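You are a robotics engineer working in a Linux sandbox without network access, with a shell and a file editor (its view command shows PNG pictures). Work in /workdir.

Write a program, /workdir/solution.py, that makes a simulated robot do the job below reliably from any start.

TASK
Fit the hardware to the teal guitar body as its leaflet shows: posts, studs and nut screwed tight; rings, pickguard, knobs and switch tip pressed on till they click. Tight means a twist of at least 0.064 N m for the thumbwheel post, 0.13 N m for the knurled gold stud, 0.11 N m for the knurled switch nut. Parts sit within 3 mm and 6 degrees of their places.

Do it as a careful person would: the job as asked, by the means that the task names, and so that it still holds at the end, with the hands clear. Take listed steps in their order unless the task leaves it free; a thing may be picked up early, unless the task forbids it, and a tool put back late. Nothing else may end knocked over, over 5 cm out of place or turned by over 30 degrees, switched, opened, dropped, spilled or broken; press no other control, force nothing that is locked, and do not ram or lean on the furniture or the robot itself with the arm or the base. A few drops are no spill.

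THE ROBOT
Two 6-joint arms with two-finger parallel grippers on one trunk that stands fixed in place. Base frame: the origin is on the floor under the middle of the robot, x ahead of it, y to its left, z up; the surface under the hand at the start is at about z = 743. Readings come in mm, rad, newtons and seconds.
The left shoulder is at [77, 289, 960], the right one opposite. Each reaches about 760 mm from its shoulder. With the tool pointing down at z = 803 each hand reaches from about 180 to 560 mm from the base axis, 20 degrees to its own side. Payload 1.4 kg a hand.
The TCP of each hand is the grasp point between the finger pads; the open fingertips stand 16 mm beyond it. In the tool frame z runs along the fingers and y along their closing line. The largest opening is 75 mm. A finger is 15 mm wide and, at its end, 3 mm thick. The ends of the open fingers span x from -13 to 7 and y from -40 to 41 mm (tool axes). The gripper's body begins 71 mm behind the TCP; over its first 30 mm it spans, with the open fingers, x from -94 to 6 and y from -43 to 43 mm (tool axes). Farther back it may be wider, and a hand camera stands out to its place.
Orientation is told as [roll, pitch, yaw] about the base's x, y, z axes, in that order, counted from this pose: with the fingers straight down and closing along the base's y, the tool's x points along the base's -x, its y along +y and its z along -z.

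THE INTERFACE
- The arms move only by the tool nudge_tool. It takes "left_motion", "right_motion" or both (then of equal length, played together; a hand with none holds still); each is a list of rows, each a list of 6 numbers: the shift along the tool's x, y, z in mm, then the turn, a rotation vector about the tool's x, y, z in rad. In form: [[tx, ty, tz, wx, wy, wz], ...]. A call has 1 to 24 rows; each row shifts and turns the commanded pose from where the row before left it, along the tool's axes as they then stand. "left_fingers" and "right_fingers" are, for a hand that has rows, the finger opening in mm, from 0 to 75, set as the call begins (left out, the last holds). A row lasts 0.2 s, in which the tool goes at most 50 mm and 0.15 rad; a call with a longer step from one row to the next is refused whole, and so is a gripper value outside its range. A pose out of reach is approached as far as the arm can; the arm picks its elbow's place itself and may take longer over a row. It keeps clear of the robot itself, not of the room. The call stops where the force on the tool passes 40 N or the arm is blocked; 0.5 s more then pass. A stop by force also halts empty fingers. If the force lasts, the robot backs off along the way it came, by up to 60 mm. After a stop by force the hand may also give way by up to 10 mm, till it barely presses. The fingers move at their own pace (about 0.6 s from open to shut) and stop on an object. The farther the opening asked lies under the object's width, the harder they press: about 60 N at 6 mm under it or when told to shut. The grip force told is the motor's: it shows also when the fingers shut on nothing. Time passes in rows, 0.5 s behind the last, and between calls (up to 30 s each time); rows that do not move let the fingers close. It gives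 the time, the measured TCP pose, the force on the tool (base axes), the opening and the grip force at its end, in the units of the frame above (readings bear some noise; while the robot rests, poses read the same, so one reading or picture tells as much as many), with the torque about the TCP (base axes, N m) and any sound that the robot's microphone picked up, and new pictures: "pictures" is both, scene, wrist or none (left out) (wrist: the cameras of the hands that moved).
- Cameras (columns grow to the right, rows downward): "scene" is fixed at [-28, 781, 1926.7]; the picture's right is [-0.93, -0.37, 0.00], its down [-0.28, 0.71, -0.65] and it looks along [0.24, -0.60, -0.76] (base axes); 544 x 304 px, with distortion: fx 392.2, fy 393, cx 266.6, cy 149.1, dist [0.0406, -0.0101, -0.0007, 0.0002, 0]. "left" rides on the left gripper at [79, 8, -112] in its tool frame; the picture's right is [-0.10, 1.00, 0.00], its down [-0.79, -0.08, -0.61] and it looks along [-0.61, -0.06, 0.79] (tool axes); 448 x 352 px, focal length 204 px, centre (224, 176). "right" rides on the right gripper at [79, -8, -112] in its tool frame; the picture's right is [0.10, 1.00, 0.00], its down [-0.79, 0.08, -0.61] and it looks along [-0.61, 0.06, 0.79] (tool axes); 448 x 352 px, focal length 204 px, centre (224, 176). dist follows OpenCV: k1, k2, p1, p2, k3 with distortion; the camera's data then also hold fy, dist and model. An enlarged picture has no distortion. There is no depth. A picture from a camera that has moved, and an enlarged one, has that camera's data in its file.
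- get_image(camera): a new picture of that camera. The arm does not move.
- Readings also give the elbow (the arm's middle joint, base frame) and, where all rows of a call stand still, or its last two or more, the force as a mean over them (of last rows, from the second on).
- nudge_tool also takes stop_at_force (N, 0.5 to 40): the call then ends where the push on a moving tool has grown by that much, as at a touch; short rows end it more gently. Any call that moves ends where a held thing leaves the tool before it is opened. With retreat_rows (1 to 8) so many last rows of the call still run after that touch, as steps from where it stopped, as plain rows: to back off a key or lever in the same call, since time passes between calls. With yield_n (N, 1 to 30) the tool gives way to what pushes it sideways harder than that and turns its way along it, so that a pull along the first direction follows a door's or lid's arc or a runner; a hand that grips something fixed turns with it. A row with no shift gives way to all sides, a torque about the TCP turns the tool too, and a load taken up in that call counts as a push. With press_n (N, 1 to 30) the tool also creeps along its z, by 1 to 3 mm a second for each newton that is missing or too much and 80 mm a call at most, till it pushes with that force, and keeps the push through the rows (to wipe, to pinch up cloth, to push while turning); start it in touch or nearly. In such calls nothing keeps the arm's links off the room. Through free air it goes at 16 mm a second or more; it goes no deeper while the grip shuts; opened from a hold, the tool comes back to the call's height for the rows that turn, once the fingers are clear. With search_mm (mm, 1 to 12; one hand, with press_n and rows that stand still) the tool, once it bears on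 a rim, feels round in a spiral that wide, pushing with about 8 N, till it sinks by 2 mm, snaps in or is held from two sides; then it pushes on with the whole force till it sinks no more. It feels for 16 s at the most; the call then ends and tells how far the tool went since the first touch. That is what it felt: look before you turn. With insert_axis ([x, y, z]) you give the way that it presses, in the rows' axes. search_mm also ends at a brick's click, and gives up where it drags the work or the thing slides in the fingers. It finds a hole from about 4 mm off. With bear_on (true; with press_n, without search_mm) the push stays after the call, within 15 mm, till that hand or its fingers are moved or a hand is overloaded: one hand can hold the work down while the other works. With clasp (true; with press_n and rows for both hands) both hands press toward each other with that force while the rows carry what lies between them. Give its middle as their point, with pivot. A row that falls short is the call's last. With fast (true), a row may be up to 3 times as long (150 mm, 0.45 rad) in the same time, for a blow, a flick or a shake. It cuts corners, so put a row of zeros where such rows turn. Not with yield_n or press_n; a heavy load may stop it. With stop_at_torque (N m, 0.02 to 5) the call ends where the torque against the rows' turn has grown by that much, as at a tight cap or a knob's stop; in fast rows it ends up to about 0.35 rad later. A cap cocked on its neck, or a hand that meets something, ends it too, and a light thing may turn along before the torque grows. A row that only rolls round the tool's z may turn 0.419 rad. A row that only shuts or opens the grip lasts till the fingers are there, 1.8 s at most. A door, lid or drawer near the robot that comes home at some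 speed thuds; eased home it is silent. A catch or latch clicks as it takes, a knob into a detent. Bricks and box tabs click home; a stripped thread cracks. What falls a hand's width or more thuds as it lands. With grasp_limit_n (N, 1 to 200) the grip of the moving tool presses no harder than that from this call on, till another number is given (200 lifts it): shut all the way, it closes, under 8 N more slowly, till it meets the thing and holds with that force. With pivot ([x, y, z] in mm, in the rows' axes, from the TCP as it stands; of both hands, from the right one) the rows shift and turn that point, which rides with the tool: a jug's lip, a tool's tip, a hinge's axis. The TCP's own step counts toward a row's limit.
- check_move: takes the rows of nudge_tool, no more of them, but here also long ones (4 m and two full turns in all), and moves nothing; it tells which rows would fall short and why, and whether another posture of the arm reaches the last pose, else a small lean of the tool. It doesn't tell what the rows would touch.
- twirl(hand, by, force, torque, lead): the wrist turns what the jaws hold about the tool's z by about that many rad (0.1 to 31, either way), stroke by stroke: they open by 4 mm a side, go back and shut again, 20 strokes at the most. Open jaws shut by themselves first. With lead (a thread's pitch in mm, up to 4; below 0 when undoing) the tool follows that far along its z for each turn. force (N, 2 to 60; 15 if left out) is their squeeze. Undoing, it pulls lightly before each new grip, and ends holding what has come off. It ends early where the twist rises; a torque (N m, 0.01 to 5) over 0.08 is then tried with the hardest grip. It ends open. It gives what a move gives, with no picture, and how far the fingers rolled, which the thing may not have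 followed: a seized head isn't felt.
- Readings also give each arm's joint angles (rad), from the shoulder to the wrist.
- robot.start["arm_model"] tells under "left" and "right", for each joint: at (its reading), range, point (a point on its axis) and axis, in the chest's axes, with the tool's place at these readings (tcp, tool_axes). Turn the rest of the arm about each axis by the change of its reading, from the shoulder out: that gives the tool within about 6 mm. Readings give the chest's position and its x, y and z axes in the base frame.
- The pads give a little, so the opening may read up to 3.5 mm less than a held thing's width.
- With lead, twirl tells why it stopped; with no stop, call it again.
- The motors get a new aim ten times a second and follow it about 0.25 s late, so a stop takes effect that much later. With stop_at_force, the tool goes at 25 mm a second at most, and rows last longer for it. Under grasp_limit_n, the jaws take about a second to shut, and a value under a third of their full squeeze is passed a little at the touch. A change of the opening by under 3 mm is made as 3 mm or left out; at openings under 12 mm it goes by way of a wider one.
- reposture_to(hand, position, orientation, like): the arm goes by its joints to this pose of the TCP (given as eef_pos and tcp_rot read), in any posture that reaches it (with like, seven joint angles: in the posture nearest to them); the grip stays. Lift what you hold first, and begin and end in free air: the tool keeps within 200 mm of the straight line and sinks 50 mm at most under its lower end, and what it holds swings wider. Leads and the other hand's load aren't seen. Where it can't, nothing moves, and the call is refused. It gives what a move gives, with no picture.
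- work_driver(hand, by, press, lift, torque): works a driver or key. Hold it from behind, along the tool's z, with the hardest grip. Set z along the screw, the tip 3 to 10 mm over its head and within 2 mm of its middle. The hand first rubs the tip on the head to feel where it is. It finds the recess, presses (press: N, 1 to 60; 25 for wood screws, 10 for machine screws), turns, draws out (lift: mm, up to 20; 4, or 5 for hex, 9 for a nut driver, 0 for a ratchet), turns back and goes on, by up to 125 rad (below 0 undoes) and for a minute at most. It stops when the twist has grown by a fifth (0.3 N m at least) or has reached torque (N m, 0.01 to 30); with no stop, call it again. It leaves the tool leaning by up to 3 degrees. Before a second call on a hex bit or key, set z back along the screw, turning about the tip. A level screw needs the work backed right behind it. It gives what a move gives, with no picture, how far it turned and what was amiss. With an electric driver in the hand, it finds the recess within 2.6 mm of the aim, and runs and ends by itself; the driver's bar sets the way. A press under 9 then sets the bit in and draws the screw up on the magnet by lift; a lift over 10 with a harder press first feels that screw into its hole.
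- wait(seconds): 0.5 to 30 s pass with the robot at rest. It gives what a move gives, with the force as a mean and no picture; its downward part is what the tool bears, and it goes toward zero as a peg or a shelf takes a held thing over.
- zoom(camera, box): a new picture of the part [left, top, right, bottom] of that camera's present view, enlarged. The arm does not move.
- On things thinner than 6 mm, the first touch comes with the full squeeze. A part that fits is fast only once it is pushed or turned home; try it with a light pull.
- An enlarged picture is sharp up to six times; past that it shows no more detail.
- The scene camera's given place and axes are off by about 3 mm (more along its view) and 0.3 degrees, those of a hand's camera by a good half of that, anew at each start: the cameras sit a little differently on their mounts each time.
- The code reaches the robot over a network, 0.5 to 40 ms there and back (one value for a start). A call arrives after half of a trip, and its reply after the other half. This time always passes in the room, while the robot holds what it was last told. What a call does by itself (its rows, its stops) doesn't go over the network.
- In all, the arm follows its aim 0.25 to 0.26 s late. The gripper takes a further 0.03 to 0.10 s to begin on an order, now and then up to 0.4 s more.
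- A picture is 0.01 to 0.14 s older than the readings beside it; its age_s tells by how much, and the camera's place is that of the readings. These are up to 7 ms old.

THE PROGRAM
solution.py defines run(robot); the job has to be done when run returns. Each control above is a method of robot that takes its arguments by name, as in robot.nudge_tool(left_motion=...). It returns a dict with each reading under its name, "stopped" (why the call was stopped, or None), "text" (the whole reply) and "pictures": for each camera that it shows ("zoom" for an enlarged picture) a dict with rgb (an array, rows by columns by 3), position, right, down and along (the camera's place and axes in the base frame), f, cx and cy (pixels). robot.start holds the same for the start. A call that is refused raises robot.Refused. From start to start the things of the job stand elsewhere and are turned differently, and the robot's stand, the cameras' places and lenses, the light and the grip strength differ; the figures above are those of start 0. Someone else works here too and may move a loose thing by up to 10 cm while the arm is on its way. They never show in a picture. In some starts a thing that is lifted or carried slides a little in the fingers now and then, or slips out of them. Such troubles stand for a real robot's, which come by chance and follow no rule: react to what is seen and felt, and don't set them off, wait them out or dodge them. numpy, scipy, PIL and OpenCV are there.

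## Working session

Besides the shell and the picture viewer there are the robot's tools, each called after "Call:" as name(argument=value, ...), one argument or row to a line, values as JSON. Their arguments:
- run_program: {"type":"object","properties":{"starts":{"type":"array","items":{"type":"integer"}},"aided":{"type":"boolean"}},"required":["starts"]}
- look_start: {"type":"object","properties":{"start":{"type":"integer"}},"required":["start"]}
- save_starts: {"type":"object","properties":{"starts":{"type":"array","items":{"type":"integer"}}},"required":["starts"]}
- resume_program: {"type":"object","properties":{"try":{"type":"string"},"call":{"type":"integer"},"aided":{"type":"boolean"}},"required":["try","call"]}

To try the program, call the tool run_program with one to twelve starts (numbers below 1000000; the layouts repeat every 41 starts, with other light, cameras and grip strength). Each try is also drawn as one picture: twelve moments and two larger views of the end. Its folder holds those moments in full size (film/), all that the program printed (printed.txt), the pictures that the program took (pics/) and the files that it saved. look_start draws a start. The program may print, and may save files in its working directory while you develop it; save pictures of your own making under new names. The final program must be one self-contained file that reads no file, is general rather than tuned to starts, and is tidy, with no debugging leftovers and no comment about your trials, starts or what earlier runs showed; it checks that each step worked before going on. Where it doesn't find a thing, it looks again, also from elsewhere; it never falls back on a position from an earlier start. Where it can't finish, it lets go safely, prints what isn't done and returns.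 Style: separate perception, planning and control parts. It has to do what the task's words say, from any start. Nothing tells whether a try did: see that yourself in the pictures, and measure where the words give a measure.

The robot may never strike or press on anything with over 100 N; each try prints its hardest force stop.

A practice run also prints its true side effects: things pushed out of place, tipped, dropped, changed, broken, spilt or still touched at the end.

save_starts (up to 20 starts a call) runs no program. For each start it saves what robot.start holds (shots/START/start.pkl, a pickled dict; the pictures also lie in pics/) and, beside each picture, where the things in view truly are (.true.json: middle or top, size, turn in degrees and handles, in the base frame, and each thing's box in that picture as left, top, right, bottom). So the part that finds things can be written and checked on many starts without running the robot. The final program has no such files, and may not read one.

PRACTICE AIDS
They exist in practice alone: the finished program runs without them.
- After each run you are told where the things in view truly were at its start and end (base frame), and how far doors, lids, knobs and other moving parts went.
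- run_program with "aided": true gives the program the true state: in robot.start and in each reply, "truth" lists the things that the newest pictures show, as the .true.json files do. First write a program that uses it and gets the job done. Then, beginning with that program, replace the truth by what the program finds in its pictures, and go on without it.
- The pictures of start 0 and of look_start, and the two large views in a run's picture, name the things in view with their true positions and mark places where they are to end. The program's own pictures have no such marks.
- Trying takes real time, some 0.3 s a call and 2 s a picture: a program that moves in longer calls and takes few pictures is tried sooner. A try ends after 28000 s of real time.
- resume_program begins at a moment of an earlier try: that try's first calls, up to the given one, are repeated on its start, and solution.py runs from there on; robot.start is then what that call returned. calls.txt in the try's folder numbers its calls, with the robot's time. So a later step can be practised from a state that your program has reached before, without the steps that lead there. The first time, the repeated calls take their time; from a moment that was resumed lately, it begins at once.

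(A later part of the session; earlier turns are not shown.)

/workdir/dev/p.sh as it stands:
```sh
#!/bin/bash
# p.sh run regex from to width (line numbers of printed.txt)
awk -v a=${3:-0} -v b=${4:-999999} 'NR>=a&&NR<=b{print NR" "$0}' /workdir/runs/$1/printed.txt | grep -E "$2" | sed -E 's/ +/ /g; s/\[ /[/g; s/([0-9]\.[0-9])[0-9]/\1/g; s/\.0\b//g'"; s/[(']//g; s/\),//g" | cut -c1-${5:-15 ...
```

View /workdir/v/a.png

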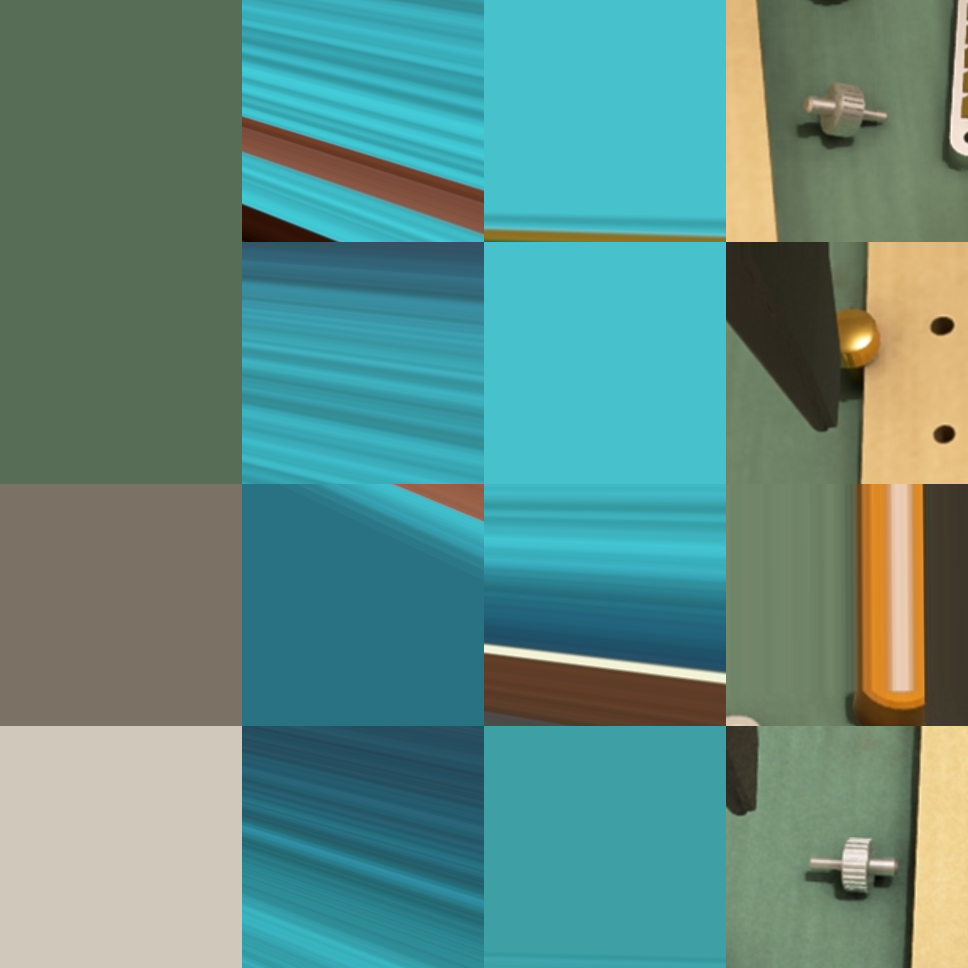

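```bash
cd /workdir && dev/p.sh 024_start3 ' at |stroke|stopped|twist|TROUBLE|body s' 100 171 130 | sed 's/ sd .*//' | tail -32; dev/p.sh 024_start4 ' at |stroke|stopped|closed|TROUBLE' 2590 2616 130;  dev/p.sh 024_start16 'part|take|TROUBLE' 1026 1050 130
```

```text
103 body sup 0.8 moved [0.3 0.3 -0] [-0.1 0.2 0]
104 at [-0 -0 2.6 -0.1 0.4 -136.9 ] F [0.3 0.3 -0.7] open 74.5
112 stroke 4 1.5 -2.5 8 [0 0 0.1 ] [-1.1 0.8 -1.4] 15
114 body sup 0.9 moved [-1.8 -3 1.4 ] [-0.1 0.2 -0.3]
115 at [-0.2 0 2 -0 0.3 -137.8] F [2.8 -1.1 -0.9] open 33.2
121 stroke 8 1.4 -2.5 8 [-0 0 0] [3.9 -1.3 -0.1] 15.4
123 body sup 0.8 moved [0.5 -0.3 -0.5] [-0.3 0.8 0.1]
124 at [0.1 0 2.4 -0 1.1 -138.8] F [3.2 -0.3 -0.9] open 33.2
128 stroke 12.1 1.4 -2.5 8 [0 0 0] [4.1 -2.4 -1.3] 15
130 body sup 0.8 moved [-0.7 -0.1 -0.2] [-0.3 1. -0]
131 at [-0 0 1.6 0 1.3 -138.5] F [0.4 0.6 -0.7] open 33.2
135 stroke 16.1 1.4 -2.5 8 [0.2 0.2 0] [5.9 -3.7 0.3] 15
137 body sup 0.8 moved [0.7 0.3 0] [-0.3 0.9 0]
138 at [-0 0 1.1 -0 1.2 -138.9 ] F [2.8 -1.3 -0.4] open 33.2
143 stopped 16.1 -1.1 1.4 -2.5
146 stroke 18.7 1.4 -2.5 8 [0. 0 0] [-1.1 0.4 -2. ] 15.4
148 body sup 0.8 moved [-0.6 -0.2 -0.3] [-0.3 1 -0]
149 at [-0 0 0.7 0 1.4 -139.8] F [3. -2.3 -0.1] open 33.2
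153 stopped 18.7 1.4 1.4 -2.5
155 twist -19.4 1.4 [0 0 0] [-2.6 0. 1.2]
156 twist -25.9 1.4 [0 0.2 0] [-0.4 -0.1 1.4]
157 twist -17.7 1.3 [0 -0 0.1] [3. -2.2 4.2]
158 twist -20.4 1.3 [0 0 0] [2.1 -1.3 3.7]
159 twist -23.1 1.3 [0 0.2 0.1] [3.8 -2.2 3.3]
160 twist -38.9 1.3 [0 0.1 0.3] [1. -1.7 0.5]
162 body sup 0.5 moved [1.4 -0.6 -0.4] [1 1.4 0.3]
163 at [-4.3 0.2 -0.2 1.8 1.2 -139.8] F [0.4 -0.3 -0.7] open 33.2
165 TROUBLE the thumbwheel post is not seated [fit_part, 82)]
169 body sup 0.9 moved [-1 -1.3 0.5] [-0 -0.3 0]
170 at [0.1 -0.1 0.1 -0.2 -0.4 -139.8] F [-2.1 0.9 -0.1] open 74.9
2592 closed 17.4 19.2 [2.5 2.4 4.3]
2593 stroke 5.6 2.6 0.8 8 [-0 0 0] [2.5 2.4 4.3] 17.4
2598 closed 17.6 19.2 [4.9 3.7 3. ]
2599 stroke 7.4 2.6 0.8 8 [-0 0.2 0] [4.9 3.7 3. ] 17.6
2602 at [-0.6 1.1 8.1 0.1 -0.3 137.3] F [3. 2.3 -0.3] open 35.4
2607 closed 17.2 19.2 [-3.8 -2.6 1.5]
2608 stroke 9.2 2.6 0.8 8 [0 0.1 0] [-3.8 -2.6 1.5] 17.2
2613 closed 0 19.2 [-4.9 -3.3 1.3]
2615 TROUBLE the fingers missed the gold stud [fit_part, 79 screw, 226 check_grip, 50)]
1032 part 5 sup 0.7 hue 0.9 merit 0.7 moved [0 0.1 0] lean 0 foot 1.1
1033 take 16.4 [2.8 -1 -0.4] [-1.4 0.6 -1.6]
1039 part 5 sup 0.7 hue 0.9 merit 0.7 moved [-0.8 0 -0.2] lean 0 foot 0.8
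1040 take 16.4 [1.6 -1.3 -0.3] [-0.5 0.4 -0.9]
1046 part 5 sup 0.1 hue 0.9 merit 0.1 moved [1.3 -1.2 0.1] lean 0 foot 1
1048 TROUBLE the black humbucker is not where it was [fit_part, 67 fetch, 97 take, 54 straddle, 41 sight_part, 15)]
1050 part 18 sup 0.7 hue 1 merit 0.7 moved [8.6 -8.3 -0.6] lean 0 foot 0.2
```

```bash
cd /workdir && wc -l src/* && cat src/00_head* src/10_geometry* src/15_kinematics* src/20_models*
```

```text
    20 src/00_head.py
   246 src/10_geometry.py
    61 src/15_kinematics.py
   226 src/20_models.py
   231 src/30_fitting.py
    71 src/35_colours.py
   133 src/37_parts.py
   202 src/40_bench.py
    67 src/45_closeup.py
   331 src/50_planning.py
   211 src/60_arm.py
   138 src/70_survey.py
   237 src/80_skills.py
   152 src/90_job.py
  2326 total
"""Fit the hardware to the teal guitar body, in the order of its leaflet."""

from contextlib import suppress
from functools import cache, cached_property
from itertools import product

import cv2
import numpy as np
from scipy.interpolate import CubicSpline
from scipy.optimize import least_squares, linear_sum_assignment
from scipy.spatial import ConvexHull
from scipy.spatial.transform import Rotation


class Trouble(Exception):
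    """A step did not go as planned."""


class Lost(Trouble):
    """A part is not where it was thought to be."""
# =====================================================================================================
# GEOMETRY: poses are 4 x 4 matrices in mm; shapes are edge samples, convex solids and coloured patches
# =====================================================================================================

X, Y, Z = np.eye(3)


def unit(v):
    v = np.asarray(v, float)
    return v / (np.linalg.norm(v, axis=-1, keepdims=True) + 1e-12)


def length(v):
    return float(np.linalg.norm(v))


def wrap(angle, period=2 * np.pi):
    return (angle + period / 2) % period - period / 2


def shift(*v):
    pose = np.eye(4)
    pose[:3, 3] = np.hstack(v)
    return pose


def turn(vector):
    pose = np.eye(4)
    pose[:3, :3] = cv2.Rodrigues(np.asarray(vector, float))[0]
    return pose


def turn_about(point, vector):
    return shift(point) @ turn(vector) @ shift(-np.asarray(point))


def rotvec(pose):
    return Rotation.from_matrix(pose[:3, :3]).as_rotvec()


def swing(a, b):
    """The least rotation vector that takes direction a to direction b."""
    axis = np.cross(unit(a), unit(b))
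    return unit(axis) * np.arctan2(length(axis), unit(a) @ unit(b))


def inverse(pose):
    out = np.eye(4)
    out[:3, :3] = pose[:3, :3].T
    out[:3, 3] = -pose[:3, :3].T @ pose[:3, 3]
    return out


def apply(pose, points):
    return np.asarray(points, float) @ pose[:3, :3].T + pose[:3, 3]


def origin(pose):
    return pose[:3, 3].copy()


def heading(pose):
    return float(np.arctan2(pose[1, 0], pose[0, 0]))


def lean(pose):
    return float(np.arccos(np.clip(pose[2, 2], -1, 1)))


def upright(pose):
    return turn_about(origin(pose), swing(pose[:3, 2], Z)) @ pose


def blend(a, b, share):
    pose = turn(share * rotvec(b @ inverse(a))) @ a
    pose[:3, 3] = (1 - share) * a[:3, 3] + share * b[:3, 3]
    return pose


def eased(count):
    """Shares of a way, in a little more than so many steps, that begin and end gently."""
    shares = np.linspace(0, 1, int(count) + 2)[1:]
    return 0.4 * shares + 0.3 * (1 - np.cos(np.pi * shares))


def circle(radius, x=0.0, y=0.0, sides=36, phase=0.0):
    angle = phase + np.arange(sides) * 2 * np.pi / sides
    return np.c_[x + radius * np.cos(angle), y + radius * np.sin(angle)]


def oblong(width, depth, radius=0.01, x=0.0, y=0.0):
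    """A rectangle with rounded corners, anticlockwise."""
    arc = np.linspace(0, np.pi / 2, int(2.5 + radius)) if radius > 0.1 else np.array([np.pi / 4])
    corners = []
    for k, (sx, sy) in enumerate([(1, 1), (-1, 1), (-1, -1), (1, -1)]):
        angle = arc + k * np.pi / 2
        corners.append(np.c_[x + sx * (width / 2 - radius) + radius * np.cos(angle),
                             y + sy * (depth / 2 - radius) + radius * np.sin(angle)])
    return np.vstack(corners)


def inside(polygon, point):
    """Signed distance of a point from a polygon's rim, positive within."""
    return cv2.pointPolygonTest(np.asarray(polygon, np.float32)[:, :2].copy(), (float(point[0]), float(point[1])), True)


class Solid:
    """The convex hull of some points."""

    def __init__(self, corners, planes=None):
        self.corners = np.asarray(corners, float)
        self.planes = np.unique(ConvexHull(self.corners).equations.round(5), axis=0) if planes is None else planes
        self.middle = (self.corners.min(0) + self.corners.max(0)) / 2
        self.radius = np.linalg.norm(self.corners - self.middle, axis=1).max()

    def moved(self, pose):
        return Solid(apply(pose, self.corners), self.planes @ inverse(pose))

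    def gap(self, points):
        """A lower bound of each point's distance from the solid, negative within."""
        return (points @ self.planes[:, :3].T + self.planes[:, 3]).max(1)

    def hides(self, points, eye, grow=-0.12):
        rays = unit(points - eye)
        near = np.flatnonzero(np.linalg.norm(np.cross(rays, self.middle - eye), axis=1) < self.radius + abs(grow))
        start = points[near] @ self.planes[:, :3].T + self.planes[:, 3] - grow
        rate = -rays[near] @ self.planes[:, :3].T + 1e-9
        meet = -start / rate
        enter = np.where(rate < 0, meet, 0).max(1, initial=0)
        leave = np.where(rate > 0, meet, np.inf).min(1, initial=np.inf)
        hidden = np.zeros(len(points), bool)
        hidden[near] = enter < np.minimum(leave, np.linalg.norm(points[near] - eye, axis=1))
        return hidden


class Shape:
    """What a thing looks like and the room it takes, in its own frame."""

    def __init__(self, pitch=1.0):
        self.pitch = pitch
        self.edges = np.zeros((0, 14))   # point, tangent, normals of the two faces, crease or not, length
        self.patches = np.zeros((0, 7))  # point, normal, colour
        self.solids = []

    def lines(self, starts, ends, first, second, crease):
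        size = np.linalg.norm(ends - starts, axis=1)
        count = np.where(size > 0.02, np.ceil(size / self.pitch + 0.013), 0).astype(int)
        index = np.repeat(np.arange(len(size)), count)
        share = np.concatenate([(np.arange(n) + 0.5) / max(n, 1) for n in count])[:, None]
        first, second = np.broadcast_to(first, starts.shape), np.broadcast_to(second, starts.shape)
        rows = np.c_[starts[index] + share * (ends - starts)[index], unit(ends - starts)[index], first[index],
                     second[index], np.broadcast_to(crease, size.shape)[index], size[index] / count[index]]
        self.edges = np.vstack([self.edges, rows])
        return self

    def mark(self, outline, z, facing=1, closed=True):
        """A line on a level face: the rim of a hole or of a patch of colour."""
        ring = np.c_[outline, np.full(len(outline), z)]
        last = None if closed else -1
        return self.lines(ring[:last], np.roll(ring, -1, 0)[:last], facing * Z, facing * Z, 1)

    def paint(self, points, z, colour, normal=Z):
        points = np.atleast_2d(points)
        ones = np.ones((len(points), 1))
        self.patches = np.vstack([self.patches, np.c_[points, z * ones, normal * ones, colour * ones]])
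        return self

    def block(self, outline, low, high):
        """A solid that shows no edges of its own."""
        self.solids.append(Solid([[*p, z] for p in outline for z in (low, high)]))
        return self

    def loft(self, outline, profile, colour=None, solid=True):
        """An outline swept through (inset, height) pairs, from below; a clockwise outline makes a hole."""
        side = unit((np.roll(outline, -1, 0) - outline) @ [[0, -1], [1, 0]])
        before = np.roll(side, 1, 0)
        mitre = (side + before) / (1 + (side * before).sum(1))[:, None]
        rings = [np.c_[outline - inset * mitre, np.full(len(outline), z)] for inset, z in profile]
        faces = [unit(np.c_[side * (z1 - z0), np.full(len(side), i1 - i0)])
                 for (i0, z0), (i1, z1) in zip(profile, profile[1:])]
        for ring, under, over in zip(rings, [-Z] + faces, faces + [Z]):
            self.lines(ring, np.roll(ring, -1, 0), under, over, (under * over).sum(1) < 0.84)
        for low, high, face in zip(rings, rings[1:], faces):
            self.lines(low, high, face, np.roll(face, 1, 0), (face * np.roll(face, 1, 0)).sum(1) < 0.6)
            if colour is not None and high[0, 2] - low[0, 2] > 4:
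                middle = (low + high + np.roll(low + high, -1, 0)) / 4
                self.paint(middle[::2, :2], middle[0, 2], colour, face[::2])
        if solid:
            self.solids.append(Solid(np.vstack(rings)))
        return self

    def lathe(self, profile, colour=None, x=0.0, y=0.0):
        """A convex body of revolution through (radius, height) pairs."""
        widest = max(r for r, _ in profile)
        return self.loft(circle(widest, x, y, 48 if widest > 4.4 else 24), [(widest - r, z) for r, z in profile], colour)

    def add(self, other, pose):
        spin = pose[:3, :3].T
        e, p = other.edges, other.patches
        self.edges = np.vstack([self.edges, np.c_[apply(pose, e[:, :3]), e[:, 3:6] @ spin, e[:, 6:9] @ spin,
                                                  e[:, 9:12] @ spin, e[:, 12:]]])
        self.patches = np.vstack([self.patches, np.c_[apply(pose, p[:, :3]), p[:, 3:6] @ spin, p[:, 6]]])
        self.solids += other.placed(pose)
        return self

    def placed(self, pose):
        return [s.moved(pose) for s in self.solids]

    @cached_property
    def corners(self):
        points = np.vstack([s.corners for s in self.solids])
        return points[ConvexHull(points).vertices]

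    @cached_property
    def middle(self):
        return (self.corners.min(0) + self.corners.max(0)) / 2

    @cached_property
    def radius(self):
        return float(np.linalg.norm(self.corners - self.middle, axis=1).max())

    def unhidden(self, rows, pose, eye, screens):
        own_eye = apply(inverse(pose), eye)
        for solid in self.solids:
            rows = rows[~solid.hides(rows[:, :3], own_eye)]
        for solid in screens:
            rows = rows[~solid.hides(apply(pose, rows[:, :3]), eye, 0.6)]
        return rows

    def outline_from(self, pose, eye, screens=(), wanted=None):
        """Points, tangents and lengths of the edges that an eye sees."""
        e = self.edges
        look = unit(apply(inverse(pose), eye) - e[:, :3])
        first, second = (look * e[:, 6:9]).sum(1), (look * e[:, 9:12]).sum(1)
        e = e[(first * second < 0) | ((e[:, 12] > 0) & (np.minimum(first, second) > 0))]
        if wanted is not None:
            e = e[wanted(apply(pose, e[:, :3]))]
        e = self.unhidden(e, pose, eye, screens)
        return apply(pose, e[:, :3]), e[:, 3:6] @ pose[:3, :3].T, e[:, 13]

    def patches_from(self, pose, eye, screens=()):
        """Points and colours of the patches that an eye sees."""
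        p = self.patches
        p = p[(unit(apply(inverse(pose), eye) - p[:, :3]) * p[:, 3:6]).sum(1) > 0.3]
        p = self.unhidden(p, pose, eye, screens)
        return apply(pose, p[:, :3]), p[:, 6].astype(int)
# =====================================================================================================
# KINEMATICS: six angles (azimuth, shoulder, elbow, wrist pitch, wrist yaw, roll), alike for both arms
# =====================================================================================================

LINKS = np.array([(0, 0, 0), (20, 0, 0), (0, 0, 264), (-60, 0, 245), (0, 0, 73.9), (0, 0, 0), (44, 0, 166.5)])
AXES = np.array([Z, Y, Y, Y, -X, -Z])
RANGES = np.array([(-2.5, 2.5), (-1.535, 2.059), (0.25, 3.054), (-1.535, 1.535), (-1.535, 1.535), (-2.059, 2.059)])
USUAL_ANGLES = np.array([0, 0.7, 1.5, 0.9, 0, 0])
DOWN = np.diag([-1.0, 1.0, -1.0, 1.0])


def joint_frames(base, angles):
    """The frames of the six joints and of the tool, for one set of angles or an array of them."""
    angles = np.asarray(angles, float)
    frame, frames = shift(base), []
    for k, axis in enumerate(AXES):
        cross = np.zeros((4, 4))
        cross[:3, :3] = np.cross(np.eye(3), axis)
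        angle = angles[..., k, None, None]
        frame = frame @ shift(LINKS[k]) @ (np.eye(4) + np.sin(angle) * cross + (1 - np.cos(angle)) * (cross @ cross))
        frames.append(frame)
    return frames + [frame @ shift(LINKS[-1])]


def forward(base, angles):
    return joint_frames(base, angles)[-1]


def jacobian_at(base, angles, point):
    """How a point that rides on the tool shifts, and how the tool turns, with each joint."""
    frames = joint_frames(base, angles)[:-1]
    axes = np.array([frame[:3, :3] @ axis for frame, axis in zip(frames, AXES)])
    return np.vstack([np.cross(axes, point - np.array([origin(frame) for frame in frames])).T, axes.T])


def backward(base, tools):
    """The angles for one tool pose or an array of them, elbow up; not numbers where it is too far."""
    wrist = tools[..., :3, 3] - tools[..., :3, :3] @ LINKS[-1] - base
    azimuth = np.arctan2(wrist[..., 1], wrist[..., 0])
    out = np.stack([np.cos(azimuth), np.sin(azimuth), 0 * azimuth], -1)
    side = np.einsum("...i,...ij->...j", np.cross(Z, out), tools[..., :3, :3])
    pitch = np.arctan2((out * tools[..., :3, 2]).sum(-1), tools[..., 2, 2]) % (2 * np.pi)
    far = (out * wrist).sum(-1) - LINKS[1, 0] - LINKS[4, 2] * np.sin(pitch)
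    high = wrist[..., 2] - LINKS[4, 2] * np.cos(pitch)
    upper, fore = length(LINKS[2]), length(LINKS[3])
    with np.errstate(invalid="ignore"):
        bend = np.arccos((far ** 2 + high ** 2 - upper ** 2 - fore ** 2) / (2 * upper * fore))
    shoulder = np.arctan2(far, high) - np.arctan2(fore * np.sin(bend), upper + fore * np.cos(bend))
    elbow = bend - np.arctan2(LINKS[3, 0], LINKS[3, 2])
    return np.stack([azimuth, shoulder, elbow, pitch - shoulder - elbow, np.arcsin(np.clip(side[..., 2], -1, 1)),
                     np.arctan2(-side[..., 0], side[..., 1])], -1)


def leeway(angles):
    """How far the angles are from the nearest joint limit; negative beyond it."""
    return np.nan_to_num(np.minimum(angles - RANGES[:, 0], RANGES[:, 1] - angles).min(-1), nan=-1.0)


def hand_pose(point, yaw=0.0, tilt=0.0):
    """Fingers down with the camera behind them; tilt swings the fingers away from the camera's side."""
    return shift(point) @ turn(Z * yaw) @ turn(-Y * tilt) @ DOWN
# =====================================================================================================
# THE THINGS: each part has its origin in the middle of its foot and its z up, as it is fitted
# =====================================================================================================

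GREEN, CREAM, GOLD, AMBER, BLACK, STEEL, TEAL = range(7)

# The body's frame: on its top, in the middle pickup cavity; x toward the neck.
POST_HOLES = [(-102, 37), (-102, -37)]
STUD_HOLES = [(-150, 41), (-150, -41)]
CAVITIES = [(-56, 0), (0, 0), (56, 0)]
GUARD_PINS = [(-6, -71), (66, -71)]
TONE_POTS = [(-126, -80), (-174, -98)]
VOLUME_POTS = [(-74, -98), (-120, -126)]
SWITCH = (116, 84)
BODY_RIM = [(161.0, 29.6), (151.5, 32.7), (144.0, 36.4), (142.5, 45.9), (151.7, 57.1), (165.5, 64.6), (171.3, 75.4),
            (169.7, 93.6), (156.1, 108.9), (129.6, 119.2), (100.2, 121.4), (79.0, 116.5), (55.6, 105.9), (31.5, 97.8),
            (10.6, 97.7), (-17.5, 107.4), (-50.9, 130.8), (-82.6, 145.5), (-117.8, 150.0), (-156.1, 142.3),
            (-191.1, 119.8), (-214.4, 86.9), (-228.1, 42.7), (-231.0, 0.0), (-228.3, -43.3), (-216.9, -83.8),
            (-194.6, -119.4), (-164.7, -141.5), (-125.0, -151.9), (-89.3, -149.1), (-57.9, -136.5), (-27.9, -114.0),
            (-4.4, -101.8), (17.6, -99.1), (40.0, -103.1), (59.2, -111.4), (77.9, -118.4), (100.1, -120.7),
            (119.3, -114.9), (128.9, -98.8), (125.5, -82.5), (112.9, -66.7), (108.2, -55.2), (116.7, -40.6),
            (135.1, -33.6), (152.1, -32.9), (160.1, -30.2)]


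def body_rim():
    along = np.r_[0, np.cumsum(np.linalg.norm(np.diff(BODY_RIM, axis=0), axis=1))]
    return CubicSpline(along, BODY_RIM)(np.linspace(0, along[-1], 500))


def body_shape():
    s = Shape(1.5).mark(body_rim(), 0, closed=False)
    s.mark(np.array([(160, 27.4), (88.1, 27.4), (88.1, -27.4), (160, -27.4)]), 0, closed=False)
    for place in CAVITIES:
        s.mark(oblong(37.9, 69.9, 2.1, *place), 0)
    for place in POST_HOLES:
        s.mark(circle(6.1, *place), 0.4).mark(circle(3.15, *place), 0.4)
    for place in STUD_HOLES:
        s.lathe([(5.95, 0), (5.95, 3.05)], None, *place).mark(circle(3.9, *place), 3.05)
    for place in GUARD_PINS:
        s.lathe([(5.05, 0), (5.05, 6.0)], None, *place)
        s.lathe([(1.95, 6.0), (1.95, 11.0), (1.0, 12.0)], None, *place)
    for place in TONE_POTS + VOLUME_POTS:
        s.loft(circle(6.6, *place, 6, np.pi / 6), [(0, 0), (0, 3.0)])
        s.lathe([(2.9, 3.0), (2.9, 12.9), (2.0, 14.0)], None, *place)
    s.lathe([(5.96, 0), (5.96, 8.2), (5.0, 10.1)], None, *SWITCH)
    return s.lathe([(2.0, 10.1), (2.0, 27.1), (1.0, 28.1)], None, *SWITCH)


def post_shape():
    s = Shape().lathe([(1.95, 0), (2.95, 1.05), (2.95, 9.0)]).lathe([(8.58, 9.0), (8.58, 17.0)])
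    return s.lathe([(2.0, 17.0), (2.0, 28.8), (1.0, 30.0)]).paint(circle(5, sides=12), 17, STEEL)


def stud_shape():
    s = Shape().lathe([(2.5, 0), (3.45, 0.95), (3.45, 16.0)], GOLD)
    s.lathe([(9.62, 16.0), (9.62, 24.0), (6.2, 25.2), (1, 26.0)], GOLD)
    return s.paint(circle(4, sides=12), 26, GOLD)


def knob_shape(colour):
    s = Shape().lathe([(12.5, 0), (12.5, 13.9), (10.95, 15.45)], colour).mark(circle(7.1), 15.7)
    return s.paint(circle(9, sides=12), 15.45, colour).paint(circle(4, sides=8), 15.7, STEEL)


def washer_shape(radius, bore, height, colour):
    s = Shape().lathe([(radius, 0), (radius, height)]).mark(circle(bore), height).mark(circle(bore), 0, -1)
    return s.paint(circle((radius + bore) / 2, sides=16), height, colour)


def nut_shape():
    return washer_shape(9.15, 5.9, 6.55, STEEL)


def plate_shape():
    return washer_shape(17, 6.36, 3.0, CREAM)


def tip_shape():
    s = Shape().lathe([(5.22, 0), (5.22, 14.7), (4.65, 16.9), (3.0, 18.7)], CREAM)
    return s.paint(circle(1, sides=4), 18.7, CREAM)


def tailpiece_shape():
    s = Shape().loft(oblong(17.2, 60.0, 2), [(0, 0), (0, 11.5), (0.3, 12.7), (1.1, 13.6), (2.4, 14.0)], GOLD)
    for y in (-41, 41):
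        s.lathe([(11, 0), (11, 6.8)], None, 0, y).mark(circle(6.6, 0, y), 6.8).paint(circle(9, 0, y, 6), 6.8, GOLD)
    return s.paint([(0, y) for y in range(-24, 25, 6)], 14.0, GOLD)


def bridge_shape():
    s = Shape().loft(oblong(14.1, 88.1, 6.9), [(0, 0), (0, 9.0)])
    for y in (-37, 37):
        s.mark(circle(2.65, 0, y, 24), 9.0).paint(circle(5, 0, y, 6), 9.0, STEEL)
    for y in 5.2 * np.arange(-5, 6, 2):
        s.loft(oblong(7.7, 8.6, y=y), [(0, 9.0), (0, 9.3)]).block(oblong(3, 8.6, y=y), 9.0, 11.5).paint((0, y), 12, GOLD)
    return s


def humbucker_shape(colour):
    s = Shape(1.5).loft(oblong(36.9, 68.9, 3.0), [(0, 0), (0, 2.0)])
    if colour == STEEL:
        s.loft(oblong(36.9, 68.85, 2.6), [(0, 3.2), (0, 20.5), (0.3, 21.5), (1.0, 22.2), (2.1, 22.5)])
    else:
        s.loft(oblong(35.0, 67.0, 6.0), [(0, 2.0), (0, 20.0)], BLACK)
        for x in (-9.5, 9.5):
            s.loft(oblong(18.16, 69.1, 8.2, x), [(0, 20.0), (0, 22.6)])
    for x in (-9.4, 9.4):
        for k in range(-5, 6, 2):
            s.mark(circle(2.46, x, k * 5.08, 12), 23)
        s.paint([(x, k * 5.08) for k in range(-4, 5, 2)] * 2, 22.6, colour)
    return s


def ring_shape():
    s = Shape(1.5).loft(oblong(46.15, 90.1, 3.1), [(0, 0), (0, 8.0)], solid=False)
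    s.loft(oblong(38.3, 70.25, 2.0)[::-1], [(0, 0), (0, 8.0)], solid=False)
    for sign in (-1, 1):
        s.block(oblong(4, 86, x=21 * sign), 0, 8.0).block(oblong(42, 10, y=40 * sign), 0, 8.0)
        s.paint([(21 * sign, y) for y in range(-30, 31, 12)] + [(x, 40 * sign) for x in (-10, 0, 10)], 8.0, CREAM)
    return s


def pickguard_shape():
    rim = np.array([(-59.97, -15.97), (-57.25, -18.66), (-34.76, -22.26), (44.15, -14.19), (47.04, -11.46),
                    (60.13, 8.33), (56.92, 18.42), (53.84, 20.48), (-55.86, 20.19), (-58.34, 17.09)])
    s = Shape(1.5).mark(rim, 2.7).block(rim, 0, 2.7)
    for x in (-36, 36):
        s.mark(circle(2.35, x, 0, 24), 2.7)
    return s.paint([(x, y) for x in range(-48, 50, 19) for y in (-8, 12)], 2.7, CREAM)


def finger_solids(sign):
    levels = [(16.3, -4.8, 5, 1.8), (10, -11.5, 5, 3.1), (-12, -37, 5.8, 6.9), (-38, -72, 6.5, 18), (-56, -78, 7, 22)]
    rings = [[(x, y * sign, z) for x in (back, front) for y in (0, thick)] for z, back, front, thick in levels]
    return [Solid(sum(rings[:3], [])), Solid(sum(rings[2:], []))]


FINGERS = {sign: finger_solids(sign) for sign in (-1, 1)}
PALM = Solid([(x, y, z) for x in (-94, 8) for y in (-46, 46) for z in (-101, -54)])


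def hand_solids(tool, opening):
    return [s.moved(tool @ shift(0, sign * opening / 2, 0)) for sign in FINGERS for s in FINGERS[sign]] + [PALM.moved(tool)]


def fingers_shape(opening):
    """The outline of both fingers as the hand's own camera sees it."""
    outline = np.array([(6.5, 18.2, -38), (5.8, 7.85, -11.64), (5.2, 4.8, 7), (5.2, 3.9, 12.5), (5.2, 0.66, 16.3),
                        (-4.35, 0.22, 16.3), (-16.76, 0.22, 2.65), (-23, 0.66, 0), (-37, 1.98, -12)])
    s = Shape(0.7)
    for sign in (-1, 1):
        points = (outline + Y * opening / 2) * [1, sign, 1]
        s.lines(points[:-1], points[1:], -Z, -Z, 1)
    return s


def camera_mount(sign):
    mount = shift(79.1, 7.8 * sign, -112.2)
    right, along = unit([-0.0975 * sign, 0.9952, 0]), unit([-0.609, -0.05966 * sign, 0.791])
    mount[:3, :3] = np.column_stack([right, np.cross(along, right), along])
    return mount


BODY = body_shape()
BODY_SLAB = Solid([(x, y, z) for x in (-220, 160) for y in (-100, 100) for z in (-40, -0.8)])
BODY_HEIGHT = 45.0     # of its top over the table
BODY_LEVEL = 785.0     # of its top, roughly


class Kind:
    """A kind of part, how it can lie and be held, and how it is made fast.

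    folds: its rotational symmetry, 0 if round. grips: (x, y, yaw of the hand, width between the fingers);
    pinches: makeshift grips, only for moving it about. floor: the lowest the fingers may reach on it.
    entries: the heights over its seat at which it has to find its way into or over something.
    rest: the height at which it stays till it is pressed or screwed. torque (N m) is for screwed parts.
    lying: the turns about its y with which it can rest on a table. hooks: the places by which it is drawn along.
    """

    def __init__(self, name, shape, folds, grips, floor, entries, rest=0.0, clicks=False, torque=0.0,
                 pinches=(), lying=(), hooks=((0, 0),)):
        self.name, self.shape, self.folds, self.grips, self.floor = name, shape, folds, grips, floor
        self.entries, self.rest, self.clicks, self.torque = entries, rest, clicks, torque
        self.pinches = list(pinches) or [(-0.16 * grips[0][3], *grips[0][1:])] * (not folds)
        self.lying, self.hooks = np.radians(lying), np.c_[hooks, np.full(len(hooks), shape.middle[2])]
        self.colours = sorted(set(shape.patches[:, 6].astype(int)))


def across(width, *places, askew=(0,)):
    return [(0, y, np.pi / 2 + yaw, width) for y in places for yaw in askew]


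def around(width):
    return [(0, 0, 0, width)]


def guard_grips(*askew):
    return [(x, 0.6 + 0.052 * x, 0.052 + way + yaw, 38.9 - 0.104 * x + 16 * abs(yaw))
            for x in (0, -20) for way in (0, np.pi) for yaw in askew]


POST = Kind("thumbwheel post", post_shape(), 0, around(17.2), 10.0, [9.0], 3.0, torque=0.064, lying=[90])
STUD = Kind("gold stud", stud_shape(), 0, around(19.2), 19.0, [12.2], 6.0, torque=0.13, lying=[70, 180])
NUT = Kind("switch nut", nut_shape(), 0, around(18.3), 1.0, [25.2, 6.5], 3.0, torque=0.11, lying=[90])
TAILPIECE = Kind("tailpiece", tailpiece_shape(), 2, across(17.2, 0, -14, 14), 1.5, [3.1], lying=[90, 180],
                 pinches=across(22, -41, 41, askew=(-0.7, -0.35, 0, 0.35, 0.7)), hooks=[(0, -22), (0, 22)])
BRIDGE = Kind("bridge", bridge_shape(), 2, across(14.1, 0, -16, 16), 1.8, [13.0], lying=[90, 180],
              pinches=across(18, -34, 34, askew=(-0.4, 0, 0.4)), hooks=[(0, -18), (0, 18)])
HUMBUCKERS = [Kind(f"{name} humbucker", humbucker_shape(colour), 2, across(37, 0, -14, 14) + around(69), 13.5, [12.0],
                   lying=[90, 180]) for name, colour in (("black", BLACK), ("silver", STEEL), ("cream", CREAM))]
RING = Kind("pickup ring", ring_shape(), 2, across(46.1, 0, -12, 12), 1.8, [10.6], 1.25, clicks=True,
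            pinches=across(46.1, -30, 30) + [(0, 40 * side, 0, 10) for side in (-1, 1)]
            + [(21 * side, y, np.pi / 2, 4) for side in (-1, 1) for y in (-18, 0)], hooks=[(0, -18), (0, 18)])
PICKGUARD = Kind("pickguard", pickguard_shape(), 1, guard_grips(0), 0.0, [6.0], 1.25, clicks=True,
                 pinches=guard_grips(-0.35, 0.35), hooks=[(-30, 0), (30, 0)])
TONE_KNOB, VOLUME_KNOB = (Kind(f"{name} knob", knob_shape(colour), 0, around(25), 3.0, [11.0], 1.25, clicks=True,
                               lying=[90, 180]) for name, colour in (("black", BLACK), ("amber", AMBER)))
PLATE = Kind("switch plate", plate_shape(), 0, around(34), 0.0, [28.2, 9.5])
TIP = Kind("switch tip", tip_shape(), 0, around(10.5), 4.0, [12.0], 1.25, clicks=True, lying=[90])

# The leaflet's steps: what goes where, as the seated part's pose in the body's frame.
STEPS = [(kind, shift(*place, height)) for kind, places, height in [
    (POST, POST_HOLES, -8.6), (TAILPIECE, [np.mean(STUD_HOLES, 0)], 0), (STUD, STUD_HOLES, -9.0),
    (BRIDGE, [np.mean(POST_HOLES, 0)], 8.4), *[(kind, [place], -12) for kind, place in zip(HUMBUCKERS, CAVITIES)],
    (RING, CAVITIES, 0), (PICKGUARD, [np.mean(GUARD_PINS, 0)], 6), (TONE_KNOB, TONE_POTS, 3),
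    (VOLUME_KNOB, VOLUME_POTS, 3), (PLATE, [SWITCH], 0), (NUT, [SWITCH], 3), (TIP, [SWITCH], 16)] for place in places]
```

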